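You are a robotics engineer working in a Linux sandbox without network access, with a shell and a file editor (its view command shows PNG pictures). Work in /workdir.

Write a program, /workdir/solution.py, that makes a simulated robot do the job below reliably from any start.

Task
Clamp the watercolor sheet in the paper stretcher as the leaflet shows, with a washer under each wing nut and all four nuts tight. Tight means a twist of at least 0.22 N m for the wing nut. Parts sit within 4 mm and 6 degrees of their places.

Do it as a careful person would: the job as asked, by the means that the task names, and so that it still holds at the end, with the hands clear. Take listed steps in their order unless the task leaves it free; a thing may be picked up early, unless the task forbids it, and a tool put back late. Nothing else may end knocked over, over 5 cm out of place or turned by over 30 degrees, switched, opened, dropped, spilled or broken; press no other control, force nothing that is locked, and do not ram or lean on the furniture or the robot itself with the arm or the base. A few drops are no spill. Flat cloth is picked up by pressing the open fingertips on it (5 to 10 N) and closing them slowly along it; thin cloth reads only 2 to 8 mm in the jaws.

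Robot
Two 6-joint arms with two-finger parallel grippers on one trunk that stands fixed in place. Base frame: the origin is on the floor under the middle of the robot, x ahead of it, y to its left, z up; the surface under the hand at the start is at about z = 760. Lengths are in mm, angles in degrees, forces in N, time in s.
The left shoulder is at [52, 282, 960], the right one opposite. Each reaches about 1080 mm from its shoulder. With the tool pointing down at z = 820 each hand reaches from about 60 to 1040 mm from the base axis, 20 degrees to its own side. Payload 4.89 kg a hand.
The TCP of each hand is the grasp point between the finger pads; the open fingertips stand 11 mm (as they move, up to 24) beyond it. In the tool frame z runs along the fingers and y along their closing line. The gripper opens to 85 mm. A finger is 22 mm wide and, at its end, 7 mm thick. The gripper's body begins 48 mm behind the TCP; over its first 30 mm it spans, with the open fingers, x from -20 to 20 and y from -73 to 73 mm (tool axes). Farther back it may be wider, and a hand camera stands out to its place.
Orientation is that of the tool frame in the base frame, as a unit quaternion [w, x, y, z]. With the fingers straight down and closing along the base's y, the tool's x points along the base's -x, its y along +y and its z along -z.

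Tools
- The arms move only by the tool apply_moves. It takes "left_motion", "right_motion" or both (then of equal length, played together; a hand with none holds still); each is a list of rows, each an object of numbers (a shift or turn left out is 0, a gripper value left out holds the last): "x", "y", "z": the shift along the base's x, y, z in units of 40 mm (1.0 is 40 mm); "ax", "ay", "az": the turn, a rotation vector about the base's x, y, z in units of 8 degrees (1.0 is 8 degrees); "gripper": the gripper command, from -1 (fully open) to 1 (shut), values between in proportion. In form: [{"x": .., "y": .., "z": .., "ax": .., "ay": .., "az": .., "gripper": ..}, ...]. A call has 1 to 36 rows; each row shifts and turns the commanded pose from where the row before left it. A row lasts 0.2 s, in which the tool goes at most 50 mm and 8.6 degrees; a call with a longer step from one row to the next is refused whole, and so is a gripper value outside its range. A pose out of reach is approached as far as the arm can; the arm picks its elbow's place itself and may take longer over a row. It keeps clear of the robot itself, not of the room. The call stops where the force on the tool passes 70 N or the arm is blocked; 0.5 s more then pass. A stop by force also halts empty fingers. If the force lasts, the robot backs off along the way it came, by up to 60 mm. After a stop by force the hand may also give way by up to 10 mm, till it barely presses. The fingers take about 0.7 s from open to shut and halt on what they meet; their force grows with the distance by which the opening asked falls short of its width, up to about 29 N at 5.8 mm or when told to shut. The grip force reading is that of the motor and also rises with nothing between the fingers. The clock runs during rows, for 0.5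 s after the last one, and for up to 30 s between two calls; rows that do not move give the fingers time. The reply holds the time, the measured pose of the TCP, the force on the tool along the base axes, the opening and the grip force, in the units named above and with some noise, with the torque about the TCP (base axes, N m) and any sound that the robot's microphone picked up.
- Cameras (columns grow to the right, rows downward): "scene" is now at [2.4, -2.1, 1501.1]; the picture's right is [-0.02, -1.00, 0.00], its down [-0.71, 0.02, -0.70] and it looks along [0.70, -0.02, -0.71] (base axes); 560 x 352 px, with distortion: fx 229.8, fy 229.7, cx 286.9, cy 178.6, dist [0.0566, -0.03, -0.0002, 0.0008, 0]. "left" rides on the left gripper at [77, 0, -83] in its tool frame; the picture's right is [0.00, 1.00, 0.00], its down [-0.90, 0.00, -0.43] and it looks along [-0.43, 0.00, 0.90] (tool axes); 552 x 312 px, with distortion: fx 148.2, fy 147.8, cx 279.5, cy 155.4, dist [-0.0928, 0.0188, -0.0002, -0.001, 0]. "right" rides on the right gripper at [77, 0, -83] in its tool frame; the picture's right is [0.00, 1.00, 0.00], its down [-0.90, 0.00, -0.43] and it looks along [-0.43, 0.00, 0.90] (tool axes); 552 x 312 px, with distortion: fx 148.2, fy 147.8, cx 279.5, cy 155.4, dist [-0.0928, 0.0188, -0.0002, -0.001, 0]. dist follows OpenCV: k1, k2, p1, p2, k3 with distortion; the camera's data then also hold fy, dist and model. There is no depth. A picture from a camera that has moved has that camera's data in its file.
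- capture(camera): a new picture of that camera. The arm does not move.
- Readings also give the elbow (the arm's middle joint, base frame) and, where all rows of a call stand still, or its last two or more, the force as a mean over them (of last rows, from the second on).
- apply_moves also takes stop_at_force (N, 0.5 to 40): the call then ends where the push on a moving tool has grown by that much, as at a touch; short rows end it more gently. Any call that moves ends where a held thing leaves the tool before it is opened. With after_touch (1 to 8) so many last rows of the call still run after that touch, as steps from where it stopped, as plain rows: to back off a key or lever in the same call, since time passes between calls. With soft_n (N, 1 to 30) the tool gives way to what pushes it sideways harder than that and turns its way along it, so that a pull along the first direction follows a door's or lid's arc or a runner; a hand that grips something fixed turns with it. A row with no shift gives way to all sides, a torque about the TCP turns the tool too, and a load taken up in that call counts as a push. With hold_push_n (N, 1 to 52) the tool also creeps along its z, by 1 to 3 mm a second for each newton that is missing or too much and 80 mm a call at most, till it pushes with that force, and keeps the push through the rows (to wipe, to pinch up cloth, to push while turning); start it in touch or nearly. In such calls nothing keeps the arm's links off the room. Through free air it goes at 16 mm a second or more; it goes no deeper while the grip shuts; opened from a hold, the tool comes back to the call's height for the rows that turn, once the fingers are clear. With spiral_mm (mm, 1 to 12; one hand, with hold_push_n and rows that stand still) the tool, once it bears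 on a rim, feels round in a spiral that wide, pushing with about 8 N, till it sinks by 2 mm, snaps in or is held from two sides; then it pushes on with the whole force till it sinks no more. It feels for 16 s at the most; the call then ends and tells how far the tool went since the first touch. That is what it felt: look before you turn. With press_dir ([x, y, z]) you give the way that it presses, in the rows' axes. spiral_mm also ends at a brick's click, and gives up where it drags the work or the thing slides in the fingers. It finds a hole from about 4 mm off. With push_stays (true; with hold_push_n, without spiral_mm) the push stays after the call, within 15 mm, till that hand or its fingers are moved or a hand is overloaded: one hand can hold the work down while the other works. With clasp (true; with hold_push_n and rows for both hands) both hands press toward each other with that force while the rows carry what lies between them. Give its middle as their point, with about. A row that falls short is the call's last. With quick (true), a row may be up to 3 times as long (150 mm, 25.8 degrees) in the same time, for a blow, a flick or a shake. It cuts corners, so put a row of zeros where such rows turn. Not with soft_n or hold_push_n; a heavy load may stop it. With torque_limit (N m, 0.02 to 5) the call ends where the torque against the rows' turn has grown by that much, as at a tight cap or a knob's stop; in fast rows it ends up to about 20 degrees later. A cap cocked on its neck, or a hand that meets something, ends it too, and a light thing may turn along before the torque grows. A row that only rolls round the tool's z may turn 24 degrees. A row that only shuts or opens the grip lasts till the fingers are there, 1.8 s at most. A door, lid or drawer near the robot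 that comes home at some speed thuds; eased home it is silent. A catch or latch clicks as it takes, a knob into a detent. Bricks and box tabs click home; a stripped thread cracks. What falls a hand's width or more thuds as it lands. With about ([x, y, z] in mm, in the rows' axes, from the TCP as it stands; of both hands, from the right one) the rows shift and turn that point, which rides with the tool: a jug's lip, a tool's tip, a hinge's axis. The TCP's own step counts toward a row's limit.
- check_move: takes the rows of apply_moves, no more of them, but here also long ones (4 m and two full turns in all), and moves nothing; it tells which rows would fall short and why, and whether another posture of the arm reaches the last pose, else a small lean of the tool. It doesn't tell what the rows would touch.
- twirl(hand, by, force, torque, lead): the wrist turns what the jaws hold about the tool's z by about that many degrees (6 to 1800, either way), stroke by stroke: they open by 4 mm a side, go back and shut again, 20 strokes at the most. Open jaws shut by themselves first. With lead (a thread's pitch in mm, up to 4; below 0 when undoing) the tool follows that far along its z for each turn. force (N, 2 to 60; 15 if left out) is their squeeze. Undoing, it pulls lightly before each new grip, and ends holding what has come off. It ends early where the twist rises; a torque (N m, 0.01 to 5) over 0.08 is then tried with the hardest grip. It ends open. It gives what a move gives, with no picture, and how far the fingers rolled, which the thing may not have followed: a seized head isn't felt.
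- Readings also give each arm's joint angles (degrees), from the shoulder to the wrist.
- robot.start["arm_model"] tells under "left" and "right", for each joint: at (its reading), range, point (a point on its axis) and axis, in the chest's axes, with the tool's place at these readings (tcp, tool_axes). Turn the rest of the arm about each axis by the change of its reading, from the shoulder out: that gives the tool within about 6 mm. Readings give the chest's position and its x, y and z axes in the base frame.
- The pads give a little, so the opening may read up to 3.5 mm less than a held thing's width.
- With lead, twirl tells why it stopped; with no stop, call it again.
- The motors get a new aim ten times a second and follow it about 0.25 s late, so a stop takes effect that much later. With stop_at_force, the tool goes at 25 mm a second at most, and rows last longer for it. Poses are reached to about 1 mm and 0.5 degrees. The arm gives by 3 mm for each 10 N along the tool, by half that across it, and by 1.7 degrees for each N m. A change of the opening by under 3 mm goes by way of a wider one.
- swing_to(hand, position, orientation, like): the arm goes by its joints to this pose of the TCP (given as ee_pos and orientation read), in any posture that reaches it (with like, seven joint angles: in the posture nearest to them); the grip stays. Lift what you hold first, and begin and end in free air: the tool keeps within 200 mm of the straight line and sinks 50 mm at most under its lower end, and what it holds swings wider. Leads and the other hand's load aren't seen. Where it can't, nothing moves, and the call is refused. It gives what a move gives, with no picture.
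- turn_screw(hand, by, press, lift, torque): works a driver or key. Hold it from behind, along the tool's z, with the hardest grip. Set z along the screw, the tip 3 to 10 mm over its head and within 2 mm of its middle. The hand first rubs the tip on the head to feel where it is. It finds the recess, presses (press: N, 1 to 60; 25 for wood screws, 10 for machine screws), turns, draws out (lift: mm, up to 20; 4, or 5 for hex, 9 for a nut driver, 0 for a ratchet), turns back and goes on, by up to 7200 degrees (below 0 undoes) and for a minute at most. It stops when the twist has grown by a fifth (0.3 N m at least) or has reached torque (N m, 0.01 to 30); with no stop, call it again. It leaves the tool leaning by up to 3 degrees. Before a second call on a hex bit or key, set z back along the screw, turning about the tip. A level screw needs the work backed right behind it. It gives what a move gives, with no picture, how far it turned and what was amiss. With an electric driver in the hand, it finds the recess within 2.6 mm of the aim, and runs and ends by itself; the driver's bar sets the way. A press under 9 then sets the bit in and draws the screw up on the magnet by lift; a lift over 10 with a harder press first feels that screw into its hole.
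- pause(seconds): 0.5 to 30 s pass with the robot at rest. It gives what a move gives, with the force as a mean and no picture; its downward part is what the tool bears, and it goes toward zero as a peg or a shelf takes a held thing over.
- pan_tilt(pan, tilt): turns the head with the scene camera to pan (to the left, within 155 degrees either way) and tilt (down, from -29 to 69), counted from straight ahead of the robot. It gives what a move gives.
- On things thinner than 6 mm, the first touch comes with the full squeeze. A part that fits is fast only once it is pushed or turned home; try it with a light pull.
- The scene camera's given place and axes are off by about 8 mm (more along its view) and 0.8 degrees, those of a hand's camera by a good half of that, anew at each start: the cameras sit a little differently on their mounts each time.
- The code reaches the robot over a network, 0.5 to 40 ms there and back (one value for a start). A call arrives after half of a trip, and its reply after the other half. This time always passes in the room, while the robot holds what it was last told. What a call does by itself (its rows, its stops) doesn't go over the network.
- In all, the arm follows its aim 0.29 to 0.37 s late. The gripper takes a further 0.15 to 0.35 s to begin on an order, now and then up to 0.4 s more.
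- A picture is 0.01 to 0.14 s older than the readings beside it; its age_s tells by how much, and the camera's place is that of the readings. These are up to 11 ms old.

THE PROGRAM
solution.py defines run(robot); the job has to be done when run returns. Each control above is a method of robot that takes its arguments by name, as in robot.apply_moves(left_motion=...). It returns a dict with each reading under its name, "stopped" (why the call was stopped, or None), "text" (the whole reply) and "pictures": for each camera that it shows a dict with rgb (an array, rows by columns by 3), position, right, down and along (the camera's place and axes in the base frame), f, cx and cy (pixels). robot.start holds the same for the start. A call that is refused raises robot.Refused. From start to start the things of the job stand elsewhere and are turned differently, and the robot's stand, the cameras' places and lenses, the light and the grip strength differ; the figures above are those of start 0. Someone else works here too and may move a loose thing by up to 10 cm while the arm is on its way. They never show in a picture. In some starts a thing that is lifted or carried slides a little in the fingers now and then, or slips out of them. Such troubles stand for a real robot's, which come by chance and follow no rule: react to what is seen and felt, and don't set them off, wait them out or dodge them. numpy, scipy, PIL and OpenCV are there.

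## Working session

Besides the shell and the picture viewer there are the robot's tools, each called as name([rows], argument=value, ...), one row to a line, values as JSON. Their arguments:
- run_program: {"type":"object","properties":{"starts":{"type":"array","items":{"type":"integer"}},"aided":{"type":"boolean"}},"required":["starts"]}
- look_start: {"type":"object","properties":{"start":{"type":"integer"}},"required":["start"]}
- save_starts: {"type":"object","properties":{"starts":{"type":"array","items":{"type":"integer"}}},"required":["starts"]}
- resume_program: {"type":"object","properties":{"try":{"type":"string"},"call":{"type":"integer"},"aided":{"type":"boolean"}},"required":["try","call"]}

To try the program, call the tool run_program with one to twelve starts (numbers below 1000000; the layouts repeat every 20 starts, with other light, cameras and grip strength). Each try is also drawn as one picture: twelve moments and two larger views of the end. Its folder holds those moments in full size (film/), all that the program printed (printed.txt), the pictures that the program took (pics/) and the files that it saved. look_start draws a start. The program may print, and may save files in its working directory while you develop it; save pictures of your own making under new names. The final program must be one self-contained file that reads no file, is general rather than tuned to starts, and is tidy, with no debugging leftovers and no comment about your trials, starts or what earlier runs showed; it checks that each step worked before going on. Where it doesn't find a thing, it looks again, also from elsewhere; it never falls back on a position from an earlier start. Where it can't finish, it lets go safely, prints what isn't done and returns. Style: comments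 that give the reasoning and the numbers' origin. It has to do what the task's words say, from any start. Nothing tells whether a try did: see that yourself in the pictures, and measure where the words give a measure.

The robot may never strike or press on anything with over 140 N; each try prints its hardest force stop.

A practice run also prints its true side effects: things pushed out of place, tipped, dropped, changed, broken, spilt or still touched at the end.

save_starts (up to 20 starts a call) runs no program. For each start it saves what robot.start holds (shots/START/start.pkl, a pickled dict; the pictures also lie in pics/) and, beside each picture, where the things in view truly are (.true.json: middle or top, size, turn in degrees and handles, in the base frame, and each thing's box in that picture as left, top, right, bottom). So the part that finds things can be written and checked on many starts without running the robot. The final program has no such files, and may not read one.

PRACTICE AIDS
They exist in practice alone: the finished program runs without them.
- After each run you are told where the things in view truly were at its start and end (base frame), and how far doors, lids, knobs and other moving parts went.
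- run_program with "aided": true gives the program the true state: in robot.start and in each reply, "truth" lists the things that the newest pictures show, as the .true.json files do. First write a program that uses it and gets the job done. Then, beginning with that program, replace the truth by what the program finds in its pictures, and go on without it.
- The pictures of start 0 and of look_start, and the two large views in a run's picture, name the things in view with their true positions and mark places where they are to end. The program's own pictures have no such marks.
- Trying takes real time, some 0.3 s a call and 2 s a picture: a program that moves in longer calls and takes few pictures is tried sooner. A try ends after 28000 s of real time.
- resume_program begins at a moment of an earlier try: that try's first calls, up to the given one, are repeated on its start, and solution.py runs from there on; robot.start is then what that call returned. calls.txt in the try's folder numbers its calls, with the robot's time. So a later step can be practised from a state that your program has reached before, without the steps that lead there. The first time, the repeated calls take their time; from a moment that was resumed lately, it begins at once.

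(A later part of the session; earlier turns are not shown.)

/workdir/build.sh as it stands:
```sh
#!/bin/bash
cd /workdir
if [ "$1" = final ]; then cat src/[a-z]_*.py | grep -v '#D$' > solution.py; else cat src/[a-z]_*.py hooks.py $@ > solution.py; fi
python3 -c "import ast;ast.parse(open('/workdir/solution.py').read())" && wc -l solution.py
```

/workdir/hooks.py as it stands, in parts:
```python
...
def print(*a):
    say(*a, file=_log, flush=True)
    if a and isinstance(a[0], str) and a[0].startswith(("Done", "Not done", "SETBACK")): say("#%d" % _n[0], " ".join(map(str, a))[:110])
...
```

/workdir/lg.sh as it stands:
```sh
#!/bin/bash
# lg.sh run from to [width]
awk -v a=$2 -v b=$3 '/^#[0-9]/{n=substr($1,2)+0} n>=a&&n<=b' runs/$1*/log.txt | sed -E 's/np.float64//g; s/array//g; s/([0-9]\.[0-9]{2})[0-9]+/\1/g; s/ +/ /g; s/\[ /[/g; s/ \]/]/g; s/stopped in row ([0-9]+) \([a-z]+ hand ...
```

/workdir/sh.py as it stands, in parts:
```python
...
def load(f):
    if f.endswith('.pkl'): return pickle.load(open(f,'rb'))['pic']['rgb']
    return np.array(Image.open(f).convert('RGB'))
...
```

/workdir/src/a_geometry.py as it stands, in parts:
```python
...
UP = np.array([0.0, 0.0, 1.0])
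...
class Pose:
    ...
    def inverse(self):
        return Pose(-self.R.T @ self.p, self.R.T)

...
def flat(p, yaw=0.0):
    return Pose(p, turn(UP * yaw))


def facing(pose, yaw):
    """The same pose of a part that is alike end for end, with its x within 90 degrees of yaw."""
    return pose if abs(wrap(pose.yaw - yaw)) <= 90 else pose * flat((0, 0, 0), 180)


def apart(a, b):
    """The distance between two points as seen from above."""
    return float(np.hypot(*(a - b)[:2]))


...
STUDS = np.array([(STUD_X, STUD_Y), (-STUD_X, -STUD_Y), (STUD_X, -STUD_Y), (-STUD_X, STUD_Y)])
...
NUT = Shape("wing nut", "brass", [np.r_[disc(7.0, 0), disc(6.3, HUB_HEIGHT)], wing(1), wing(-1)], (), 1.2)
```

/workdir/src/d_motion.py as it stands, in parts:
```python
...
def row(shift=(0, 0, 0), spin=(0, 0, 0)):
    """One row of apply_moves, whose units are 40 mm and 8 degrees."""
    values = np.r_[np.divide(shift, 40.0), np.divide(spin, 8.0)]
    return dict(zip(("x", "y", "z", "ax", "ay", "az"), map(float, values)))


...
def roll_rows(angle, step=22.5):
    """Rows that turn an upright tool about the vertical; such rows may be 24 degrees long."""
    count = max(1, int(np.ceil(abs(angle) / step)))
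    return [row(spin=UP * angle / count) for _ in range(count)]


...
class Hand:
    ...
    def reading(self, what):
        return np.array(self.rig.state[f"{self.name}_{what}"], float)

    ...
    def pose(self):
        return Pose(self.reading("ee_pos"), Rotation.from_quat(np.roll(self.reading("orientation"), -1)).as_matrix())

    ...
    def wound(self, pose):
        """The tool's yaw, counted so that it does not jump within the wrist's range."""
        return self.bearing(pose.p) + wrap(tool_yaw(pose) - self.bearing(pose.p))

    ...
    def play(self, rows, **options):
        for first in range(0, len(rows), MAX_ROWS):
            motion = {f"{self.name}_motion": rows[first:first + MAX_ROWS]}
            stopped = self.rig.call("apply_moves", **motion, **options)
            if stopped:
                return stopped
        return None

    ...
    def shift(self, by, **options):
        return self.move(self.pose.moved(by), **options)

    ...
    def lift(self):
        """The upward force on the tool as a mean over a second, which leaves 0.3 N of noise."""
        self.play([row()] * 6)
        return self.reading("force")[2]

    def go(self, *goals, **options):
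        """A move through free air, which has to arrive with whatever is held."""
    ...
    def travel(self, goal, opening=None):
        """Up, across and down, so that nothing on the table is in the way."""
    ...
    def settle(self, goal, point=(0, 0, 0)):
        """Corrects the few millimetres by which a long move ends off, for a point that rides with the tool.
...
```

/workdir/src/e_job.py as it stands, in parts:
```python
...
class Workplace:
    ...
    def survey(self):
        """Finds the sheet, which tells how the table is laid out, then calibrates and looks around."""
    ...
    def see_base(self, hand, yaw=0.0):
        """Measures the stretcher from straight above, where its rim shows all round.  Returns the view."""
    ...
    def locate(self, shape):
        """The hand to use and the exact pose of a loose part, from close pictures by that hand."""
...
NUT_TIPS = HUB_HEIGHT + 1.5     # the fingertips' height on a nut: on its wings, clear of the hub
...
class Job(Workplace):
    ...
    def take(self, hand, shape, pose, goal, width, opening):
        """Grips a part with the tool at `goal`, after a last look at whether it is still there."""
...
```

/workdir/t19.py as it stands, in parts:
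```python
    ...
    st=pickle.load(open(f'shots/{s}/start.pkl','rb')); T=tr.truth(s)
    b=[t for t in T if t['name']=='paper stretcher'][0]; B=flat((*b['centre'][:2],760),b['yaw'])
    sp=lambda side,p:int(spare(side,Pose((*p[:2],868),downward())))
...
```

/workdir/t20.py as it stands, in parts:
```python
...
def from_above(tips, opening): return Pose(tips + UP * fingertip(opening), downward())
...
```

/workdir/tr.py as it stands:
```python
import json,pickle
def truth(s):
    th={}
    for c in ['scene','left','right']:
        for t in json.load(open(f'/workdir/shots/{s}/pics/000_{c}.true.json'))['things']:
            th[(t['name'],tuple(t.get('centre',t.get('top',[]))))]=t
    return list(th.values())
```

```bash
cd /workdir && for r in 014_start7 014_start11; do echo $r; grep "^[PTR] " runs/$r/log.txt | sed -E 's/ +/ /g' | cut -c1-220; done
```

```text
014_start7
T held [-1.62 -0. 36. ] stud [ 542.88 -191.78 760. ]
T [([605.0, -100.0, 784.0], -90.0, 0), ([547.0, -193.0, 824.0], -180.0, 0)]
P [-1.48 -0.92] [-1.38 -0.12] 841.8 841.8 [ 0.1 -0.2 2.8]
P [-0.78 -0.02] [-2.08 0.18] 841.9 841.9 [-0.4 -0.6 2.5]
P [ 1.22 -0.32] [ 1.02 -0.32] 843.2 843.2 [ 0.1 -0.4 2.6]
P [-2.38 -0.52] [-2.58 0.08] 842.1 842.1 [-1.7 0. 2.1]
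P [2.02 0.28] [2.02 0.68] 843.5 843.4 [-0.9 -0.7 2.9]
P [-3.58 -0.02] [-3.18 -0.42] 842.1 842.1 [-3.7 -0.3 3. ]
P [ 3.22 -0.22] [2.82 0.08] 843.4 843.3 [0.7 0.2 2.8]
P [ 0.02 -0.42] [-0.68 -1.62] 843.2 843.1 [0.5 0.7 2.6]
P [-0.58 -0.72] [-0.38 -0.72] 843.2 843.1 [-0.4 -0.5 2.8]
P [0.02 1.48] [-0.08 1.68] 843.5 843.2 [-0.1 0.1 3.3]
P [-0.38 -1.22] [-0.38 -0.52] 843.3 843.2 [-0.9 0.2 2.7]
P [-0.48 2.48] [-0.48 2.48] 843.3 843.2 [-0.7 0.2 2.5]
P [-0.18 -3.52] [-0.38 -4.12] 843.2 843.2 [ 0.4 -0.5 3.5]
P [-0.08 2.98] [-0.38 3.08] 843.4 843.3 [0. 0. 3.6]
T [([604.0, -101.0, 784.0], -90.0, 0), ([545.0, -189.0, 821.0], -180.0, 0)]
R [0.72 1.88] 843.1 126 [-0.5 -0.9 2.8] [0. 0.04 0.01] 3.5 [([604.0, -101.0, 784.0], -90.0, 0), ([542.0, -188.0, 817.0], -54.0, 0)]
R [0.72 2.18] 843.1 81 [ 1.3 -0.4 5.7] [ 0. -0.02 0.03] 3.5 [([604.0, -101.0, 784.0], -90.0, 0), ([544.0, -187.0, 817.0], -99.0, 0)]
R [1.12 1.98] 843.3 36 [-0.2 -0.4 4. ] [-0.04 0.01 -0.03] 3.5 [([604.0, -101.0, 784.0], -90.0, 0), ([546.0, -188.0, 817.0], -144.0, 0)]
R [0.62 1.58] 843.3 -10 [ 0.1 -1.3 3. ] [-0.06 -0.02 0.02] 3.5 [([604.0, -101.0, 784.0], -90.0, 0), ([546.0, -190.0, 817.0], 171.0, 0)]
R [0.62 1.58] 843.2 -54 [-0.2 -0.4 3.6] [-0.01 0. -0.01] 3.5 [([604.0, -101.0, 784.0], -90.0, 0), ([545.0, -192.0, 817.0], 126.0, 0)]
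R [1.02 1.78] 842.0 -100 [ 3.7 -1.1 1. ] [-0.19 -0.02 0.01] 3.5 [([605.0, -101.0, 784.0], -90.0, 0), ([544.0, -193.0, 816.0], 80.0, 0)]
R [1.42 1.28] 841.8 -145 [ 3. -1. 2.] [ 0.02 -0.04 0.04] 3.5 [([604.0, -101.0, 784.0], -91.0, 0), ([542.0, -192.0, 816.0], 35.0, 0)]
R pull -3.4 [([604.0, -101.0, 784.0], -91.0, 0), ([541.0, -192.0, 817.0], 35.0, 0)]
014_start11
T held [-0.09 0. 37.3 ] stud [ 572.03 -118.44 760. ]
T [([634.0, -26.0, 784.0], -90.0, 0), ([574.0, -117.0, 824.0], -180.0, 1)]
P [0.17 0.24] [0.17 0.14] 843.0 843.0 [-1.1 -3.4 2.8]
P [-1.33 -0.16] [-1.73 0.54] 844.3 844.3 [ 0.3 -0.6 2.9]
P [ 1.37 -0.06] [ 1.27 -0.06] 843.1 843.1 [-4.2 0.1 3.9]
P [-2.03 0.24] [-2.63 0.34] 844.0 844.0 [-0.8 0.4 2.8]
P [1.57 0.44] [ 1.77 -0.06] 843.4 843.4 [-3.1 -0.3 3.1]
P [-2.53 -0.26] [-2.43 -0.56] 844.5 844.4 [-0.2 -1.4 2.6]
P [ 3.17 -0.26] [ 2.67 -0.56] 843.2 843.2 [-3.7 -0.2 2.7]
P [-0.13 0.34] [-0.13 0.34] 844.6 844.6 [0.3 0. 3. ]
P [ 0.37 -1.56] [-0.53 -1.46] 844.6 844.6 [ 0.1 -0.2 2.6]
P [-0.13 0.54] [-0.13 0.64] 844.4 844.4 [-1.1 -0.2 3.2]
P [-0.03 -1.46] [ 0.57 -2.56] 844.5 844.5 [-1. -0.6 2.5]
P [-0.53 1.84] [0.47 1.34] 844.4 844.4 [-0.8 0.2 2.6]
P [-0.53 -3.06] [ 0.57 -3.76] 844.5 844.5 [0. 0.6 2.4]
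P [0.47 3.24] [0.47 3.04] 844.6 844.6 [0.4 0.8 2.9]
T [([636.0, -26.0, 784.0], -89.0, 0), ([573.0, -115.0, 822.0], 180.0, 0)]
R [0.47 0.14] 844.3 133 [-0.2 0.8 5.4] [-0.02 -0.03 0.02] 3.3 [([636.0, -26.0, 784.0], -89.0, 0), ([572.0, -117.0, 817.0], -47.0, 0)]
R [0.17 0.14] 844.3 88 [1.5 1.8 4.9] [ 0.07 -0.03 0. ] 3.5 [([636.0, -26.0, 784.0], -89.0, 0), ([572.0, -117.0, 817.0], -92.0, 1)]
R [ 0.27 -0.36] 844.3 43 [-0.5 0.4 4.8] [0.06 0.01 0.05] 3.5 [([636.0, -26.0, 784.0], -89.0, 0), ([573.0, -118.0, 817.0], -137.0, 1)]
R [ 0.37 -0.16] 844.3 -2 [-1.1 1.6 4.5] [ 0.07 -0.04 -0.03] 3.2 [([636.0, -26.0, 784.0], -89.0, 0), ([573.0, -119.0, 817.0], 178.0, 0)]
R [-0.43 -0.26] 844.4 -47 [-0.6 0.9 3.5] [0.03 0.01 0.04] 3.2 [([636.0, -26.0, 784.0], -89.0, 0), ([572.0, -119.0, 817.0], 133.0, 1)]
R [ 0.47 -0.16] 844.1 -92 [0.1 2.4 5.6] [ 0.07 -0.03 0.03] 3.2 [([636.0, -26.0, 784.0], -89.0, 0), ([573.0, -119.0, 817.0], 88.0, 1)]
R [-0.13 -0.56] 844.3 -137 [-0.4 0. 4.8] [ 0. -0.01 0.03] 3.9 [([636.0, -26.0, 784.0], -89.0, 0), ([571.0, -119.0, 817.0], 43.0, 1)]
R pull 0.1 [([636.0, -26.0, 784.0], -89.0, 0), ([571.0, -119.0, 819.0], 43.0, 1)]
```

```bash
cd /workdir && ./lg.sh 011_start60 16 62 190; echo; ./lg.sh 011_start69 20 50 190
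```

```text
#16 t37 r n4 [744.9 -366.5 906.2] yaw -0.1 lean 0.3 F [0.5 0. 0.4] T [0.01 0.01 -0.01] w 85.4 
#17 t38 l n2 [796.4 353. 877.9] yaw 0.0 lean 10.4 F [-0.3 0.9 -0.4] T [0.01 0. 0.02] w 85.2 
#18 look left
#19 t40 l n3 [796. 482. 878.3] yaw -0.1 lean 9.9 F [0.1 0. -0.1] T [0.03 0.02 0.02] w 85.2 
#20 look left
locate sheet [774.28 393.3 772.88] -> (([769.74, 393.43, 785.37]), 88.4, 0.2)
 holes [[302.67 8.67]
 [322.47 -16.9]
 [320.5 9.98]
 [304.65 -18.21]] [25.5 25.25 25.7 25.04]
 holes [[302.67 8.67]
 [322.47 -16.9]
 [320.5 9.98]
 [304.65 -18.21]] [25.5 25.25 25.7 25.04]
edge [772.55 491.39 786.01] -91.64
#21 t44 l n8 [772.9 538.6 840.2] yaw -1.4 lean 53.9 F [-0.1 0.2 0.5] T [0.02 0.02 0.04] w 13.6 
#22 look left
take sheet [0.3 1.15 0.1] 0.82
#23 t45 l n4 [773.9 525.6 810.9] yaw -1.4 lean 53.9 F [-0.2 0.4 -0.7] T [0. 0.02 0.01] w 13.6 
#24 t47 l n1 [772.8 505.3 797.1] yaw -1.9 lean 54.0 F [-0.6 1.2 -0.2] T [0. 0.01 -0.01] w 13.6 {saf5} 
#25 t48 l n1 [773. 505.5 797.9] yaw -1.9 lean 54.7 F [-0.7 -0.4 1.6] T [-0.4 -0.03 0.02] w 7.6 
#26 t50 l n4 [771.8 505.3 822.6] yaw -1.5 lean 59.9 F [0.2 -1.4 1.1] T [-0.3 -0.01 0.02] w 4.4 
#27 t51 l n3 [774.7 508.1 880.5] yaw -1.4 lean 74.2 F [-0.6 -0.4 0.] T [0.07 0. -0.04] w 2.5 
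#28 t54 r n12 [712.2 99.6 902.2] yaw 86.2 lean 24.2 F [0.5 0.5 -0.1] T [0.01 0. -0.02] w 85.4 
#29 look right
 base fits [(([710.65, 86.25]), 79.96, 0.85), (([765.41, -210.25]), 89.28, 0.18), (([710.65, 86.25]), 79.96, 0.86)]
#30 t58 l n13 [728.9 191. 882.4] yaw -10.3 lean 74.4 F [0.8 -0.4 0.1] T [0.04 -0.01 0.] w 1.4 
#31 look right
 sheet 0.56 0.47 [7.2 -5.26 101.4] [1.98 20.44 1.5]
#32 t60 l n4 [737.7 193.6 852.2] yaw -11.7 lean 78.8 F [0. -0.3 0.] T [0.04 0.01 0.] w 1.4 
#33 look right
 sheet 0.72 0.81 [6.24 2.74 71.44] [0.06 14.62 -0.97]
#34 t61 l n3 [732.9 197.7 858.6] yaw -10.5 lean 77.6 F [0.8 0.1 -0.6] T [0.01 0. 0.04] w 1.4 
#35 t62 l n3 [733.4 196.8 859.5] yaw -10.6 lean 77.5 F [0.2 -0.8 0.2] T [0.02 0.01 0.05] w 1.4 
#36 t64 l n6 [733.1 196.1 831.4] yaw -10.6 lean 77.6 F [0.2 -0.6 0.] T [-0.05 -0.03 0.] w 1.4 {saf3} 
#37 look right
 sheet 0.7 0.57 [3.41 3.2 45.48] [-1.97 12.88 -0.81]
#38 t67 l n10 [733.9 200.8 818.8] yaw -10.3 lean 60.1 F [-5.4 -5.2 9.1] T [-0.53 -0.33 -0.22] w 4.5 
#39 t68 l n12 [733.9 200.7 820.1] yaw -10.7 lean 60.1 F [-2.1 -3.5 5.7] T [-0.42 -0.17 -0.1] w 4.2 {saf6} STOP3 touch
#40 t71 l n1 [733.8 200.4 820.6] yaw -10.6 lean 60.4 F [-0.6 -0.2 -0.1] T [0.01 0. -0.02] w 16.2 
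#41 t72 l n4 [739.4 227.2 817.8] yaw -10.0 lean 59.1 F [-0.3 0.2 -0.6] T [0.01 -0.02 0.02] w 16.2 
#42 t73 l n2 [739.5 225.8 866.7] yaw -10.0 lean 59.1 F [0.5 0.8 -0.2] T [-0.03 -0.01 -0.02] w 16.2 
#43 t76 l n12 [744.2 726.4 910.5] yaw 0.0 lean 0.2 F [1.2 -0.6 -0.7] T [-0.02 -0.03 0.01] w 85.1 
#44 look right
 sheet 0.85 0.74 [-0.91 2.72 34.39] [0.04 7.67 -0.78]
#45 t77 r n11 [713.5 97.5 903.1] yaw 82.1 lean 23.4 F [0.3 -0.3 1.1] T [0.01 -0.03 0.01] w 85.4 
SETBACK the right hand cannot reach [775. 86. 927.]
#46 t80 r n11 [745.4 -366. 907.2] yaw -0.2 lean 0.3 F [-0.4 0.8 0.9] T [0. 0.02 0.01] w 85.4 
#47 t83 l n10 [752. 291.2 903.4] yaw -0.1 lean 10.0 F [0.1 0. 0.6] T [0.03 0.01 0.01] w 85.1 
#48 look left
#49 t86 l n5 [750.5 514.7 904.] yaw -0.0 lean 10.0 F [0.9 -0.5 0.4] T [-0.01 -0.02 -0.02] w 85.1 
#50 look left
#51 t90 l n11 [729.4 44.4 901.1] yaw -0.0 lean 10.0 F [0.1 0.5 -0.3] T [0.01 0. 0.01] w 85.1 
#52 look left
#53 t93 l n3 [734.9 172.9 898.7] yaw -0.1 lean 10.0 F [-0.4 0.2 0.1] T [0. 0.01 -0.01] w 85.1 
#54 look left
locate sheet [712.03 84.67 795.25] -> (([711.74, 85.58, 796.07]), 79.3, 8.3)
 holes [[-0.85 -2.16]
 [-0.11 -0.23]
 [-2.05 -2.15]
 [1.1 -0.23]] [49.67 22.47 49.07 23.07]
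 holes [[-0.85 -2.16]
 [-0.11 -0.23]
 [-2.05 -2.15]
 [1.1 -0.23]] [49.67 22.47 49.07 23.07]
edge [729.65 180.82 810.63] -100.65
#55 t96 l n8 [737.5 227.2 866.7] yaw -10.4 lean 54.0 F [0.3 0.2 -0.4] T [0.01 0.04 0.01] w 14.6 
#56 look left
take sheet [0.77 2.38 0.83] 0.63
#57 t98 l n4 [735. 215.3 835.4] yaw -10.4 lean 54.0 F [0.3 -0.7 -1.] T [-0.04 -0.04 0.] w 14.6 
#58 t99 l n3 [737.1 213.7 835.3] yaw -10.4 lean 54.0 F [0. 0.4 0.1] T [-0.03 -0.02 -0.01] w 14.6 
#59 t100 l n3 [736.3 213.5 835.4] yaw -10.4 lean 54.0 F [0.3 -0.4 0.6] T [0.01 0. 0.01] w 14.6 
#60 t102 l n3 [736.2 214.4 835.5] yaw -10.4 lean 54.0 F [0.1 0.1 -0.3] T [0.01 0.05 -0.02] w 14.6 
#61 t103 l n1 [732.5 193.7 822.] yaw -11.0 lean 54.0 F [0.2 -0.8 0.1] T [0. -0.01 -0.04] w 14.6 {saf5} 
#62 t104 l n1 [732.4 193.6 822.4] yaw -11.0 lean 54.7 F [0.2 -1.7 0.9] T [-0.38 0.06 -0.02] w 6.2 

#20 look left
locate sheet [661.83 248.8 777.6] -> (([663.73, 250.03, 784.53]), 89.9, 0.3)
 holes [[274.72 -39.39]
 [272.16 -35.44]
 [272.12 -39.36]
 [274.76 -35.47]] [24.38 24.68 24.92 24.14]
 holes [[274.72 -39.39]
 [272.16 -35.44]
 [272.12 -39.36]
 [274.76 -35.47]] [24.38 24.68 24.92 24.14]
edge [663.85 348.03 785.06] -90.06
#21 t39 l n8 [664.8 393.7 841.9] yaw -0.0 lean 54.1 F [1. -0.6 -0.5] T [0. 0.01 -0.01] w 14.0 
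#22 look left
take sheet [-0.11 0.17 0.22] 0.72
#23 t41 l n4 [662.6 382.2 809.5] yaw -0.0 lean 54.0 F [1. 0.9 -0.5] T [0.01 0.04 0.] w 14.0 
#24 t42 l n3 [663.8 382.3 809.5] yaw -0.0 lean 54.0 F [-0.1 -0.8 0.2] T [0.01 0.04 0.01] w 14.0 
#25 t43 l n3 [664.7 382.4 810.3] yaw -0.0 lean 54.0 F [0.2 -0.3 1.] T [-0.02 -0.02 0.01] w 14.0 
#26 t45 l n3 [663.7 382.6 810.3] yaw -0.0 lean 54.0 F [0.5 0.6 -0.4] T [-0.01 0. -0.01] w 14.0 
#27 t46 l n3 [662.4 381.9 810.5] yaw -0.0 lean 54.0 F [-0.3 -0.1 0.8] T [-0.01 0. -0.01] w 14.0 
#28 t48 l n1 [663.5 361.3 797.2] yaw -0.0 lean 54.0 F [-0.4 0.1 0.8] T [0.01 0. -0.01] w 14.0 {saf5} 
#29 t49 l n1 [663.6 361.2 798.1] yaw -0.0 lean 54.9 F [-0.4 0.1 2.9] T [-0.51 0. 0.] w 7.6 
#30 t50 l n4 [664.9 363. 821.] yaw -0.3 lean 59.8 F [-0.5 -0.9 2.5] T [-0.36 0.06 0.01] w 5.2 
#31 t52 l n3 [664.7 365.8 879.7] yaw 0.1 lean 74.2 F [0.6 -0.4 1.1] T [0.05 -0.02 0.02] w 1.0 
#32 t55 r n12 [630.6 9.2 901.] yaw 90.0 lean 25.1 F [0.5 0.9 -0.1] T [-0.02 0. 0.01] w 85.2 
#33 look right
 base fits [(([631.71, -24.89]), 91.26, 0.74), (([631.72, -24.9]), 91.25, 0.73)]
#34 t59 l n12 [629.8 80.9 881.] yaw 0.9 lean 74.0 F [1.2 0. 0.9] T [0.06 -0.01 -0.01] w 1.0 
#35 look right
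 sheet 0.65 0.79 [4.53 0.86 87.27] [-0.25 16.14 -0.45]
#36 t60 l n3 [628.2 82.1 875.6] yaw 1.4 lean 74.0 F [0. -0.4 -0.4] T [0.03 0. 0.] w 1.0 
#37 t62 l n3 [628.1 81.9 874.4] yaw 1.4 lean 74.0 F [0. -0.8 0.2] T [0.01 -0.02 0.] w 1.0 
#38 look right
 sheet 0.75 0.94 [3.7 0.45 80.62] [-0.31 16.05 0.11]
#39 t63 l n3 [627.2 82.1 870.7] yaw 1.4 lean 74.0 F [-0.2 -0.3 -0.1] T [0.03 0. 0.02] w 1.0 
#40 t65 l n6 [628.3 82.2 840.5] yaw 1.4 lean 74.2 F [0.4 0.7 -0.8] T [-0.05 0.06 -0.03] w 1.0 {saf3} 
#41 look right
 sheet 0.72 0.67 [4.63 0.29 48.58] [0.35 15.63 0.36]
#42 t68 l n10 [628.3 86.4 823.6] yaw 1.3 lean 56.3 F [-0.4 -1. 1.5] T [-0.39 -0.03 -0.03] w 5.0 
#43 t71 l n10 [627.4 89.1 805.9] yaw 1.4 lean 56.1 F [0. 0.1 2.2] T [-0.42 0.01 0.03] w 5.7 {saf6} 
#44 t72 l n1 [627.3 89.1 805.4] yaw 1.4 lean 55.6 F [0.2 -0.1 2.9] T [-0.03 -0.03 0.05] w 15.4 
#45 t74 l n4 [626.8 114.5 804.5] yaw 1.4 lean 55.6 F [0.6 -0.8 -0.3] T [-0.02 0.03 -0.02] w 15.9 
#46 t75 l n2 [627.6 114.5 868.3] yaw 1.5 lean 55.5 F [-0.3 -0.1 0.9] T [-0.03 0.02 0.03] w 15.9 
#47 t78 l n11 [631.1 577.2 909.4] yaw -0.0 lean 0.5 F [0.8 0.6 -0.1] T [-0.03 0.01 0.02] w 85.0 
#48 look right
 sheet 0.83 0.77 [-0.97 0.02 19.99] [-0.07 -0.14 0.14]
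#49 t81 r n12 [698.5 -23.7 926.8] yaw -0.0 lean 7.9 F [-0.6 -0.2 -0.1] T [-0.01 -0.04 0.] w 85.2 
#50 look right
 base fits [(([651.86, -124.39]), -0.38, 0.17), (([631.41, -24.69]), 91.24, 0.75)]
 holes [[0.59 -0.06]
 [0.94 -0.58]
 [0.94 -0.06]
 [0.59 -0.58]] [19.84 20.13 19.69 20.28]
== a short bar
```

```bash
cd /workdir && for r in 011_start69 011_start70 011_start74; do echo $r; grep -E "^(DEPTH|SEATED|SPIRAL|CHECK|SETBACK|==|  held|  hover|take|Not)" runs/$r/log.txt | sed -E 's/ +/ /g; s/([0-9]\.[0-9]{2})[0-9]+/\1/g' | cut -c1-110 | head -75; done
```

```text
011_start69
== the sheet
take sheet [-0.11 0.17 0.22] 0.72
== a short bar
take short bar [ 0.3 -0.63 -0.45] 0.83
 held 0.78 [-2.13 1.43 0.52] [-0.03 -0.39 0.42]
 hover base 0.72 [ 0.73 -0.69] -0.19
DEPTH short bar 2.06 off [-0.57 0.48] stop True
 held 0.79 [-0.22 0.09 0.47] [-0.06 0.26 0.04]
 hover base 0.71 [ 0.43 -0.33] -0.02
DEPTH short bar 5.52 off [ 0.49 -0.02] stop False
SEATED -0.22
CHECK short bar 0.67 [ 0.46 -1.02 -0.07] [-0. -0.03 0.36] 0.42
== a short bar
take short bar [-0.35 -0. -0.21] 0.69
 held 0.71 [-0.25 1.19 0.23] [ 0. -0.49 0.57]
 hover base 0.69 [ 0.96 -0.22] -0.11
DEPTH short bar 6.39 off [-0.08 0.41] stop False
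SEATED 1.51
CHECK short bar 0.82 [-0.12 -1.27 -2.46] [-0.01 -0.44 -0.08] 0.81
== a long bar
take long bar [-0.12 -0.27 -0.29] 0.77
 held 0.76 [ 0.45 -0.31 0.56] [ 0.01 -0.3 -0.07]
 hover base 0.85 [0.81 0.7 ] 0.0
DEPTH long bar 2.36 off [ 0.44 -0.41] stop True
 held 0.75 [-0.11 -0.01 0.18] [-0. 0.21 0.14]
 hover base 0.77 [0.78 0.34] -0.04
DEPTH long bar 5.23 off [-0.73 -0.08] stop False
SEATED 7.27
CHECK long bar 0.74 [-3.54 0.8 4. ] [ 3.43 -0.08 1.16] 0.72
SETBACK the long bar is not in its place
take long bar [-0.25 -0.47 -0.27] 0.85
SETBACK the fingers do not get down beside the long bar
take long bar [ 0.02 0.13 -0.06] 0.8
 held 0.72 [-0.07 -0.28 0.08] [-0. -1.3 -0.19]
 hover base 0.75 [ 0.33 -1.98] 0.13
DEPTH long bar 4.77 off [-0.58 0.48] stop True
SEATED 13.73
CHECK long bar 0.63 [-2.07 2.19 7.29] [ 2.75 -0.07 -0.1 ] 0.75
SETBACK the long bar is not in its place
take long bar [-0.42 -0.14 0.06] 0.83
 held 0.79 [-0.7 0.85 -0.01] [0.01 0.13 0.2 ]
 hover base 0.83 [ 1.33 -0.58] -0.09
DEPTH long bar 2.04 off [-0.33 -0.4 ] stop True
 held 0.74 [ 0.21 -0.19 0.46] [-0.03 0.62 -0.02]
 hover base 0.84 [ 0.74 -0.3 ] -0.15
DEPTH long bar 4.6 off [-0.49 -0.23] stop False
SEATED 13.4
CHECK long bar 0.59 [-1.55 -1.22 10.29] [-1.23 0.03 -0.11] 0.69
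SETBACK the long bar is not in its place
take long bar [-0.01 0.19 0.11] 0.8
 held 0.88 [10.14 0.96 0.58] [-0. 0.57 0.27]
 hover base 0.83 [ 1.16 -0.36] -0.22
DEPTH long bar 0.71 off [-0.34 -0.12] stop True
 held 0.92 [0.46 0.09 0.2 ] [-0.03 0.86 -0.08]
 hover base 0.7 [0.91 0.02] -0.14
DEPTH long bar 1.65 off [0.04 0.45] stop True
SPIRAL 2.05
 held 0.89 [-3.32 0.1 -0.58] [ 0. 1.87 -0.16]
 hover base 0.63 [1.17 0.03] -0.18
DEPTH long bar 2.13 off [-0.36 0.32] stop True
SPIRAL 7.23
SEATED 11.57
CHECK long bar 0.64 [-4.5 -5.03 1.18] [ 5.11 -0.16 0.12] 0.71
SETBACK the long bar is not in its place
take long bar [ 0.01 0.61 -0.09] 0.89
 held 0.76 [0.06 0.67 0.33] [-0. -0.19 0.03]
 hover base 0.71 [ 0.83 -0.55] -0.03
DEPTH long bar 4.89 off [-0.12 0.07] stop True
SEATED 14.31
CHECK long bar 0.6 [ 1.09 -4.21 0.94] [ 4.74 -0.15 -0.15] 0.66
SETBACK the long bar is not in its place
Not done: a long bar and what follows (no loose long bar was found).
011_start70
== the sheet
take sheet [ 0.25 -0.71 -0.25] 0.65
SETBACK the left hand cannot reach [719. 64. 882.]
take sheet [ 0.68 0.02 -0.05] 0.88
== a short bar
take short bar [ 0.45 -0.09 -0.45] 0.89
 held 0.74 [0.07 0.83 0.44] [-0. -4.9 -0.05]
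 hover base 0.82 [-0.34 -0.39] 0.07
DEPTH short bar 5.4 off [-0.04 -0.24] stop False
SEATED 2.6
CHECK short bar 0.82 [-1.14 0.06 -1.28] [-0.4 0.01 0.17] 0.72
== a short bar
take short bar [-0.05 -0.36 -0.19] 0.92
 held 0.78 [-0.18 0.78 0.53] [-0.01 -0.03 0.11]
 hover base 0.88 [-0.08 -0.29] -0.01
DEPTH short bar 5.91 off [0.46 0.39] stop False
SEATED 0.09
CHECK short bar 0.84 [-0.59 -1.26 -2.73] [-0.14 0. -0.46] 0.8
== a long bar
take long bar [-6.1 0.03 -0.19] 0.65
SETBACK the long bar has been moved
take long bar [-0.28 0.31 -0.16] 0.92
SETBACK the right hand was stopped: stopped in row 3 (right hand): the held thing left the tool; the commanded
take long bar [ 0.23 -0.2 -0.25] 0.94
 held 0.81 [ 0.35 -0.43 0.5 ] [-0.01 0.96 0.16]
 hover base 0.88 [ 0.57 -0.23] 0.13
DEPTH long bar 6.42 off [-0.08 0.49] stop False
SEATED 1.68
CHECK long bar 0.75 [-0.24 1.11 -0.9 ] [-0.01 -0.3 -0.17] 0.62
== a long bar
take long bar [ 0.31 0.08 -0.05] 0.93
SETBACK the fingers do not get down beside the long bar
take long bar [ 0.07 -0.05 -0.2 ] 0.92
 held 0.66 [ 2.84 -0.9 -0.16] [ 0. -0.03 -0.01]
 hover base 0.75 [-0.09 0.12] 0.07
DEPTH long bar 1.14 off [-0.15 -0.43] stop True
 held 0.64 [-0.41 -0.01 -0.41] [-0. -0.98 0.02]
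 hover base 0.76 [-0.34 -0.01] -0.01
DEPTH long bar 6.03 off [-0.31 -0.27] stop False
SEATED 5.77
CHECK long bar 0.67 [ 1.13 -0.14 1.38] [0.02 0.78 0.48] 0.53
== a washer
take washer [ 0.07 -0.33 -0.1 ] 0.78
 hover base 0.69 [-0.03 0.96] 0.08
DEPTH washer 7.5 off [-0.27 -0.25] stop False
SEATED 0.7
CHECK washer 0.84 [ 0.84 -0.21 0. ] [0. 0. 0.] 0.53
== a washer
take washer [ 0.1 -0.21 -0.11] 0.84
 hover base 0.74 [ 1.42 -0.82] -0.63
DEPTH washer 5.7 off [-0.55 -0.35] stop False
SEATED 0.6
CHECK washer 0.76 [-1.17 -0.16 0. ] [0. 0. 0.] 0.62
== a washer
take washer [ 0.35 0.01 -0.09] 0.76
 hover base 0.51 [-0. 0.02] -0.23
DEPTH washer 0.9 off [0.26 0.24] stop True
 hover base 0.42 [-0.02 -1.36] -2.2
DEPTH washer 5.4 off [ 0.28 -0.27] stop False
SEATED 6.3
CHECK washer 0.0 [0. 0. 0.] [0. 0. 0.] 0.0
SETBACK the washer is not in its place
== a washer
take washer [ 0.34 -0.14 -0.11] 0.75
 hover base 0.72 [0.21 0.11] 0.3
DEPTH washer 0.3 off [ 0.14 -0.4 ] stop True
 hover base 0.71 [ 0.55 -0.48] -0.06
DEPTH washer 5.7 off [ 0.07 -0.1 ] stop False
SEATED 0.8
CHECK washer 0.98 [-0.51 -0.49 0. ] [0. 0. 0.] 0.32
== a wing nut
take wing nut [-0.21 -0.32 -0.04] 0.63
 hover base 0.7 [-0.58 0.34] 0.57
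DEPTH wing nut 0.1 off [ 0.49 -0.21] stop True
 hover base 0.82 [ 0.15 -0.74] 0.03
011_start74
== the sheet
take sheet [ 0.09 -0.11 0.31] 0.57
SETBACK the right hand cannot reach [752. 115. 902.]
take sheet [ 0.2 -0.02 0.39] 0.55
SETBACK the right hand cannot reach [752. 115. 902.]
take sheet [ 0.08 -0.04 0.32] 0.55
SETBACK the right hand cannot reach [752. 115. 902.]
take sheet [ 0.19 -0.04 0.21] 0.56
SETBACK the right hand cannot reach [752. 115. 902.]
take sheet [0.16 0.04 0.47] 0.56
SETBACK the right hand cannot reach [752. 115. 902.]
take sheet [ 0.25 -0.16 0.47] 0.55
SETBACK the right hand cannot reach [752. 115. 902.]
take sheet [0.14 0.03 0.4 ] 0.58
SETBACK the right hand cannot reach [752. 115. 902.]
Not done: the sheet and what follows (the right hand cannot reach [752. 115. 902.]).
```

```bash
cd /workdir && for r in 011_start69 011_start70; do grep -B9 "do not get down" runs/$r/log.txt | sed -E 's/ +/ /g' | cut -c1-170;  grep  "^locate long" runs/$r/log.txt | head -4| cut -c1-150; done; python3 -c "
import tr
for t in tr.truth(9):
    if 'bar' in t['name'] or 'washer' in t['name'] or 'board' in t['name']: print(t)
" | cut -c1-200
```

```text
#185 t269 r n12 [ 742.7 -409.2 826.2] yaw 70.0 lean 0.4 F [-0.7 0.4 0.7] T [0.03 0.02 0.04] w 39.8 
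#186 look right
take long bar [-0.25 -0.47 -0.27] 0.85
#187 t271 r n3 [ 742.6 -411.7 808.5] yaw 70.0 lean 0.3 F [ 0.8 0.8 -0.8] T [-0.01 0. -0.02] w 39.8 
#188 t272 r n3 [ 742.5 -411.7 808.5] yaw 70.0 lean 0.3 F [ 0.3 -0.1 0.2] T [-0.01 0. 0.04] w 39.8 
#189 t273 r n3 [ 742.5 -411.7 808.5] yaw 70.0 lean 0.3 F [-0.8 -0.4 0.6] T [0.02 0.04 0.02] w 39.8 
#190 t275 r n3 [ 741.7 -410.6 807.9] yaw 70.0 lean 0.3 F [0.4 1. 0.7] T [-0.02 -0.02 0.01] w 39.8 
#191 t276 r n3 [ 743.7 -410.8 808.1] yaw 70.0 lean 0.3 F [-1.3 0.8 0.1] T [-0.01 -0.01 0.02] w 39.8 
#192 t278 r n4 [ 743.8 -411.1 798.2] yaw 70.0 lean 0.3 F [-1. 0. 0.4] T [ 0.04 0.02 -0.01] w 40.2 {'stop_at_force': 5} stopped in row 4 (right hand): the force on the too
SETBACK the fingers do not get down beside the long bar
locate long bar [ 659.15 -333.44  782.24] -> (array([ 658.17, -333.39,  783.01]), 90.0, 0.0)
locate long bar [569.81 -30.87 791.8 ] -> None
locate long bar [ 735.44 -434.86  774.29] -> (array([ 734.59, -434.39,  774.86]), 70.2, 0.0)
locate long bar [ 734.59 -434.39  774.86] -> (array([ 734.53, -434.54,  774.77]), 70.2, 0.0)
#220 look right
 base fits [(array([613.08, 61.39]), 1.26, 0.86), (array([526.1 , 206.01]), -71.28, 0.09), (array([612.98, 61.38]), 1.39, 0.82)]
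#221 t325 r n13 [ 624.9 -238.1 824. ] yaw -89.7 lean 0.3 F [-1.1 0.2 -0.2] T [-0.04 0. 0.04] w 40.1 
#222 look right
take long bar [ 0.31 0.08 -0.05] 0.93
#223 t326 r n3 [ 626.2 -240.6 808.1] yaw -89.7 lean 0.3 F [0.4 0.1 0.2] T [-0.02 0.02 -0.03] w 40.1 
#224 t328 r n3 [ 627.1 -240.5 809.6] yaw -89.7 lean 0.3 F [-0.3 0.1 0.3] T [0. 0.01 0.01] w 40.1 
#225 t329 r n3 [ 627. -240.2 808.5] yaw -89.7 lean 0.3 F [-0.3 0.9 -0.3] T [ 0.03 -0.02 -0.01] w 40.1 
#226 t330 r n4 [ 627.1 -239.7 798.3] yaw -89.7 lean 0.1 F [-0.1 0.1 0.7] T [0.03 0.04 0. ] w 40.1 {'stop_at_force': 5} stopped in row 4 (right hand): the force on the too
SETBACK the fingers do not get down beside the long bar
locate long bar [ 648.72 -205.99  779.61] -> (array([ 646.89, -205.45,  781.69]), 87.3, 5.4)
locate long bar [ 646.89 -205.45  781.69] -> None
locate long bar [ 711.16 -173.16  783.06] -> (array([ 711.89, -173.7 ,  782.42]), -87.4, 0.0)
locate long bar [ 654.6  -140.44  847.16] -> None
{'name': 'short lap bar', 'centre': [506.0, -273.0, 777.0], 'size': [148.0, 26.0, 14.0], 'yaw': -72.0, 'tilt': 9, 'foot_top_z': [760.0, 793.0], 'box': [244, 62, 304, 93]}
{'name': 'long lap bar', 'centre': [658.0, -335.0, 783.0], 'size': [210.0, 26.0, 14.0], 'yaw': -90.0, 'tilt': 0, 'foot_top_z': [776.0, 790.0], 'box': [215, 132, 291, 143]}
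{'name': 'short lap bar', 'centre': [677.0, -199.0, 771.0], 'size': [148.0, 26.0, 14.0], 'yaw': 1.0, 'tilt': 21, 'foot_top_z': [760.0, 783.0], 'box': [296, 116, 307, 165]}
{'name': 'long lap bar', 'centre': [734.0, -436.0, 775.0], 'size': [210.0, 26.0, 14.0], 'yaw': -110.0, 'tilt': 0, 'foot_top_z': [768.0, 782.0], 'box': [189, 146, 257, 174]}
{'name': 'nylon washer', 'centre': [543.0, 340.0, 777.0], 'size': [20.0, 20.0, 5.0], 'yaw': -90.0, 'tilt': 0, 'foot_top_z': [775.0, 780.0], 'box': [490, 92, 501, 101]}
{'name': 'nylon washer', 'centre': [543.0, 280.0, 777.0], 'size': [20.0, 20.0, 5.0], 'yaw': -90.0, 'tilt': 0, 'foot_top_z': [775.0, 780.0], 'box': [468, 94, 478, 101]}
{'name': 'nylon washer', 'centre': [543.0, 220.0, 777.0], 'size': [20.0, 20.0, 5.0], 'yaw': -90.0, 'tilt': 0, 'foot_top_z': [775.0, 780.0], 'box': [448, 93, 457, 101]}
{'name': 'nylon washer', 'centre': [543.0, 160.0, 777.0], 'size': [20.0, 20.0, 5.0], 'yaw': -90.0, 'tilt': 0, 'foot_top_z': [775.0, 780.0], 'box': [428, 92, 437, 101]}
{'name': 'paper rest board', 'centre': [628.0, 250.0, 772.0], 'size': [280.0, 235.0, 24.0], 'yaw': -90.0, 'tilt': 0, 'foot_top_z': [760.0, 784.0], 'box': [389, 80, 521, 161]}
{'name': 'stretcher bar board', 'centre': [628.0, -350.0, 768.0], 'size': [280.0, 235.0, 16.0], 'yaw': -90.0, 'tilt': 0, 'foot_top_z': [760.0, 776.0], 'box': [189, 79, 300, 162]}
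```

```bash
cd /workdir && cat > x2.py <<'E'
def run(robot):
  try:
    job=Job(robot); job.survey(); h=job.right
    hand,nut=job.locate(NUT); job.see_base(hand)
    nut=facing(nut,0)
    job.take(hand, NUT, nut, nut * from_above(UP * NUT_TIPS, 4), 3.6, 18)
    held=hand.load.held
    def truth():
        p=robot.capture(camera="right")
        return [(t.get("centre"),t.get("yaw"),t.get("tilt")) for t in p["truth"] if t["name"] in("wing nut","paper stretcher") and apart(np.array(t["centre"]),stud)<120]
    for k,(dx,dy) in enumerate([(2.2,0),(0,-2.5),(-2.5,1.5),(1.5,1.5)]):
        job.see_base(hand)
        studs=job.base(np.c_[STUDS,np.zeros(4)]); stud=studs[np.argmin(studs[:,0]+studs[:,1])]
        def at(z): return flat((stud[0]+dx,stud[1]+dy,807+z),120)*held.inverse()
        h.travel(at(30)); h.go(at(8),step=10); h.settle(at(3))
        h.shift(-UP*7,step=1.2,stop_at_force=3); d0=at(0).p[2]-h.pose.p[2]; t0=truth()
        h.play([row()]*3,hold_push_n=5,spiral_mm=4)
        print("P",(dx,dy),round(d0,2),round(at(0).p[2]-h.pose.p[2],2),(h.pose(held.p)-stud)[:2],h.reading("force"),t0,truth()); print("P",job.rig.state["text"][:330].replace("\n"," "))
        if k<3: h.shift(UP*8,step=2)
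    for k in range(8):
        h.play(roll_rows(-30),hold_push_n=4); d=round(at(0).p[2]-h.pose.p[2],2)
        h.shift(UP*3,step=2); print("R",d,round(h.wound(h.pose)),"pull",h.lift(),round(at(0).p[2]-h.pose.p[2],2),truth())
        h.shift(-UP*3,step=2)
  except Exception: print(traceback.format_exc()); say(traceback.format_exc()[-300:])
E
./build.sh x2.py
```

```text
1427 solution.py
```

run_program(starts=[7,11], aided=true)

```text
start 7: the program ran to its end; ended at 193 s after 122 calls; force stops 0; side effects: stretcher nut2 is still touched; picture: runs/015_start7/film.png
truly, at the start (base frame, mm): paper stretcher middle [605.0, -100.0, 784.0], turned -90.0 degrees; watercolor sheet middle [623.0, 194.0, 785.0], turned -91.0 degrees; short lap bar middle [487.0, -275.0, 778.0], turned -88.0 degrees; long lap bar middle [608.0, -385.0, 783.0], turned -90.0 degrees; short lap bar middle [545.0, -345.0, 783.0], turned -90.0 degrees; long lap bar middle [665.0, -385.0, 783.0], turned -90.0 degrees; nylon washer middle [503.0, 286.0, 777.0], turned -91.0 degrees; nylon washer middle [502.0, 227.0, 777.0], turned -91.0 degrees; nylon washer middle [501.0, 167.0, 777.0], turned -91.0 degrees; nylon washer middle [500.0, 107.0, 777.0], turned -91.0 degrees; wing nut middle [533.0, -447.0, 778.0], turned 14.0 degrees; wing nut middle [488.0, -649.0, 770.0], turned 26.0 degrees; wing nut middle [598.0, -535.0, 778.0], turned 171.0 degrees; wing nut middle [461.0, -576.0, 770.0], turned -23.0 degrees; paper rest board middle [586.0, 195.0, 772.0], turned -91.0 degrees; stretcher bar board middle [578.0, -400.0, 768.0], turned -90.0 degrees
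truly, at the end (base frame, mm): paper stretcher middle [588.0, -106.0, 784.0], turned -93.0 degrees; watercolor sheet middle [623.0, 194.0, 785.0], turned -91.0 degrees; short lap bar middle [486.0, -274.0, 778.0], turned -86.0 degrees; long lap bar middle [608.0, -385.0, 783.0], turned -90.0 degrees; short lap bar middle [545.0, -345.0, 783.0], turned -90.0 degrees; long lap bar middle [665.0, -385.0, 783.0], turned -90.0 degrees; nylon washer middle [503.0, 286.0, 777.0], turned -91.0 degrees; nylon washer middle [502.0, 227.0, 777.0], turned -91.0 degrees; nylon washer middle [501.0, 167.0, 777.0], turned -91.0 degrees; nylon washer middle [500.0, 107.0, 777.0], turned -91.0 degrees; wing nut middle [533.0, -447.0, 778.0], turned 14.0 degrees; wing nut middle [488.0, -649.0, 770.0], turned 26.0 degrees; wing nut middle [521.0, -194.0, 815.0], turned 60.0 degrees; wing nut middle [461.0, -576.0, 770.0], turned -23.0 degrees; stretcher bar board middle [578.0, -400.0, 768.0], turned -90.0 degrees; sponge middle [810.0, 620.0, 776.0]
truly, parts that move: watercolour set lid turns from 0 (shut) to 184 (open) degrees: -0 at the start, -0 to -0 on the way, -0 at the end

start 11: the program ran to its end; ended at 130 s after 77 calls; force stops 0; side effects: none; picture: runs/015_start11/film.png
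truly, at the start (base frame, mm): paper stretcher middle [634.0, -26.0, 784.0], turned -90.0 degrees; watercolor sheet middle [664.0, 250.0, 785.0], turned -90.0 degrees; short lap bar middle [538.0, -295.0, 783.0], turned -90.0 degrees; long lap bar middle [658.0, -335.0, 783.0], turned -90.0 degrees; short lap bar middle [595.0, -295.0, 783.0], turned -90.0 degrees; long lap bar middle [735.0, -417.0, 780.0], turned -102.0 degrees; nylon washer middle [543.0, 340.0, 777.0], turned -90.0 degrees; nylon washer middle [543.0, 280.0, 777.0], turned -90.0 degrees; nylon washer middle [543.0, 220.0, 777.0], turned -90.0 degrees; nylon washer middle [543.0, 160.0, 777.0], turned -90.0 degrees; wing nut middle [726.0, -248.0, 778.0], turned -5.0 degrees; wing nut middle [600.0, -533.0, 770.0], turned 166.0 degrees; wing nut middle [621.0, -481.0, 778.0], turned 29.0 degrees; wing nut middle [662.0, -197.0, 770.0], turned -168.0 degrees; stretcher bar board middle [628.0, -350.0, 768.0], turned -90.0 degrees; paper rest board middle [628.0, 250.0, 772.0], turned -90.0 degrees
truly, at the end (base frame, mm): paper stretcher middle [666.0, 61.0, 788.0], turned -90.0 degrees; watercolor sheet middle [645.0, 308.0, 785.0], turned -80.0 degrees; short lap bar middle [538.0, -295.0, 783.0], turned -90.0 degrees; long lap bar middle [658.0, -335.0, 783.0], turned -90.0 degrees; short lap bar middle [595.0, -295.0, 783.0], turned -90.0 degrees; long lap bar middle [734.0, -417.0, 780.0], turned -103.0 degrees; nylon washer middle [509.0, 376.0, 777.0], turned -80.0 degrees; nylon washer middle [520.0, 317.0, 777.0], turned -80.0 degrees; nylon washer middle [530.0, 257.0, 777.0], turned -79.0 degrees; nylon washer middle [540.0, 199.0, 777.0], turned -79.0 degrees; wing nut middle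 [605.0, -32.0, 817.0], turned -3.0 degrees; wing nut middle [600.0, -533.0, 770.0], turned 166.0 degrees; wing nut middle [621.0, -481.0, 778.0], turned 29.0 degrees; wing nut middle [662.0, -197.0, 770.0], turned -168.0 degrees; stretcher leaflet middle [884.0, -47.0, 895.0], turned -90.0 degrees; sponge middle [860.0, 670.0, 776.0]
truly, parts that move: watercolour set lid turns from 0 (shut) to 184 (open) degrees: -0 at the start, -0 to -0 on the way, -0 at the end
^^^^^^^^^^^^^^^^^^^^^^^^^^^^^^^^^^^^^^^^^^^
  File "solution.py", line 725, in go
    raise Setback(f"the {self.name} hand was stopped: {stopped}")
<run_path>.Setback: the right hand was stopped: stopped in row 3 (right hand): the held thing left the tool; the commanded pose is now the measured one
```

```bash
cd /workdir && for r in 015_start7 015_start11; do echo $r; grep "^[PTR] " runs/$r/log.txt | sed -E 's/ +/ /g; s/\.0([],)])/\1/g' | cut -c1-260; done
```

```text
015_start7
P (2.2, 0) 1.69 1.89 [ 1.24 -2.28] [-0.2 -1.9 1.3] [([605, -99, 784], -90, 0), ([544, -191, 816], -60, 0)] [([604, -101, 784], -90, 0), ([543, -193, 816], -60, 0)]
P time_s: 79.3 left_ee_pos: [589.2, 530.3, 904.5] left_orientation: [-0.002, 0, 1, -0.003] left_force: [0.8, 0.9, 0.2] left_mean force: [0.11, -0.02, -0.04] left_ft_torque: [-0.02, -0.02, 0] left_grip_width: 85.1 left_gripper_force: 0.1 left_joint angles: [-26
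P (0, -2.5) 1.19 1.39 [-0.36 -3.92] [0.4 0.2 0.3] [([603, -102, 784], -90, 0), ([542, -194, 816], -60, 0)] [([602, -103, 784], -90, 0), ([542, -195, 816], -60, 0)]
P time_s: 101.8 left_ee_pos: [589.1, 530.4, 904.4] left_orientation: [-0.002, 0, 1, -0.003] left_force: [0.2, 0.2, 0.7] left_mean force: [0.08, -0.05, 0.09] left_ft_torque: [0, 0, -0.01] left_grip_width: 85.1 left_gripper_force: 0.0 left_joint angles: [-26.2, 
P (-2.5, 1.5) 0.19 1.49 [-11.68 1.14] [-0.2 -5.8 4.7] [([601, -104, 784], -90, 0), ([537, -194, 817], -60, 1)] [([592, -104, 784], -92, 0), ([527, -193, 816], -60, 0)]
P time_s: 127.9 left_ee_pos: [589, 530.3, 904.6] left_orientation: [-0.002, 0, 1, -0.003] left_force: [-0.8, -0.3, -0.8] left_mean force: [0.1, -0.01, 0.04] left_ft_torque: [0.01, 0.03, 0.04] left_grip_width: 85.1 left_gripper_force: 0.1 left_joint angles: [-2
P (1.5, 1.5) 0.39 1.29 [-2.61 -0.13] [-1.2 0.6 0.8] [([592, -103, 784], -93, 0), ([526, -189, 817], -60, 1)] [([589, -103, 784], -94, 0), ([522, -191, 816], -61, 0)]
P time_s: 151.5 left_ee_pos: [589, 530.5, 904.5] left_orientation: [-0.002, 0, 1, -0.003] left_force: [-0.1, -0.7, -0.2] left_mean force: [-0.1, -0.05, -0.05] left_ft_torque: [0.02, 0.04, 0.01] left_grip_width: 85.1 left_gripper_force: 0.0 left_joint angles: [
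R 1.39 90 pull -2.6 1.19 [([589, -104, 784], -93, 0), ([523, -192, 816], -90, 0)]
R 1.29 60 pull -2.9 0.49 [([590, -103, 784], -93, 0), ([524, -192, 817], -120, 0)]
R 1.79 30 pull -3.7 1.69 [([590, -103, 784], -93, 0), ([524, -192, 816], -150, 0)]
R 1.79 0 pull -3.7 0.69 [([590, -103, 784], -93, 0), ([524, -192, 816], 180, 0)]
R 1.79 -30 pull -3.9 0.09 [([590, -106, 784], -93, 0), ([525, -195, 817], 150, 0)]
R 1.69 -60 pull -3.3 1.89 [([589, -105, 784], -93, 0), ([523, -194, 815], 120, 0)]
R 1.89 -90 pull -2.8 1.79 [([588, -106, 784], -93, 0), ([522, -195, 815], 90, 0)]
R 1.89 -120 pull -3.1 1.19 [([588, -106, 784], -93, 0), ([521, -194, 816], 60, 0)]
015_start11
P (2.2, 0) 1.2 1.4 [ 2.13 -1.21] [-1.9 -3.5 1.1] [([634, -26, 784], -89, 0), ([574, -119, 816], 120, 0), ([662, -197, 770], -168, 0)] [([634, -27, 784], -89, 0), ([574, -120, 816], 120, 0), ([662, -197, 770], -168, 0)]
P time_s: 73.0 left_ee_pos: [632.3, 574.9, 907.6] left_orientation: [0, 0.003, 1, -0.002] left_force: [0.1, 0.3, -0.6] left_mean force: [-0.2, -0.08, -0.13] left_ft_torque: [-0.01, -0.01, -0.01] left_grip_width: 85.3 left_gripper_force: 0.0 left_joint angles: 
P (0, -2.5) 0.2 1.3 [ 1.53 -1.83] [0.4 0.3 0.4] [([633, -27, 784], -89, 0), ([572, -122, 817], 120, 0), ([662, -197, 770], -168, 0)] [([633, -28, 784], -89, 0), ([574, -121, 816], 120, 0), ([662, -197, 770], -168, 0)]
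P time_s: 93.6 left_ee_pos: [632.3, 575.1, 907.6] left_orientation: [0, 0.003, 1, -0.003] left_force: [0.4, 0.3, -0.6] left_mean force: [0.01, -0.14, -0.11] left_ft_torque: [0, 0.01, 0.01] left_grip_width: 85.3 left_gripper_force: 0.0 left_joint angles: [-28.3
P (-2.5, 1.5) 0.2 1.8 [-1.48 0.35] [-0.8 0.1 0.2] [([632, -29, 784], -89, 0), ([569, -120, 817], 120, 1), ([662, -197, 770], -168, 0)] [([630, -29, 784], -89, 0), ([570, -122, 816], 120, 0), ([662, -197, 770], -168, 0)]
P time_s: 120.5 left_ee_pos: [632.3, 575.2, 907.5] left_orientation: [0, 0.003, 1, -0.003] left_force: [0.1, 0, -0.7] left_mean force: [-0.03, -0.03, 0] left_ft_torque: [0, -0.02, 0.01] left_grip_width: 85.3 left_gripper_force: 0.0 left_joint angles: [-28.3, 2
```

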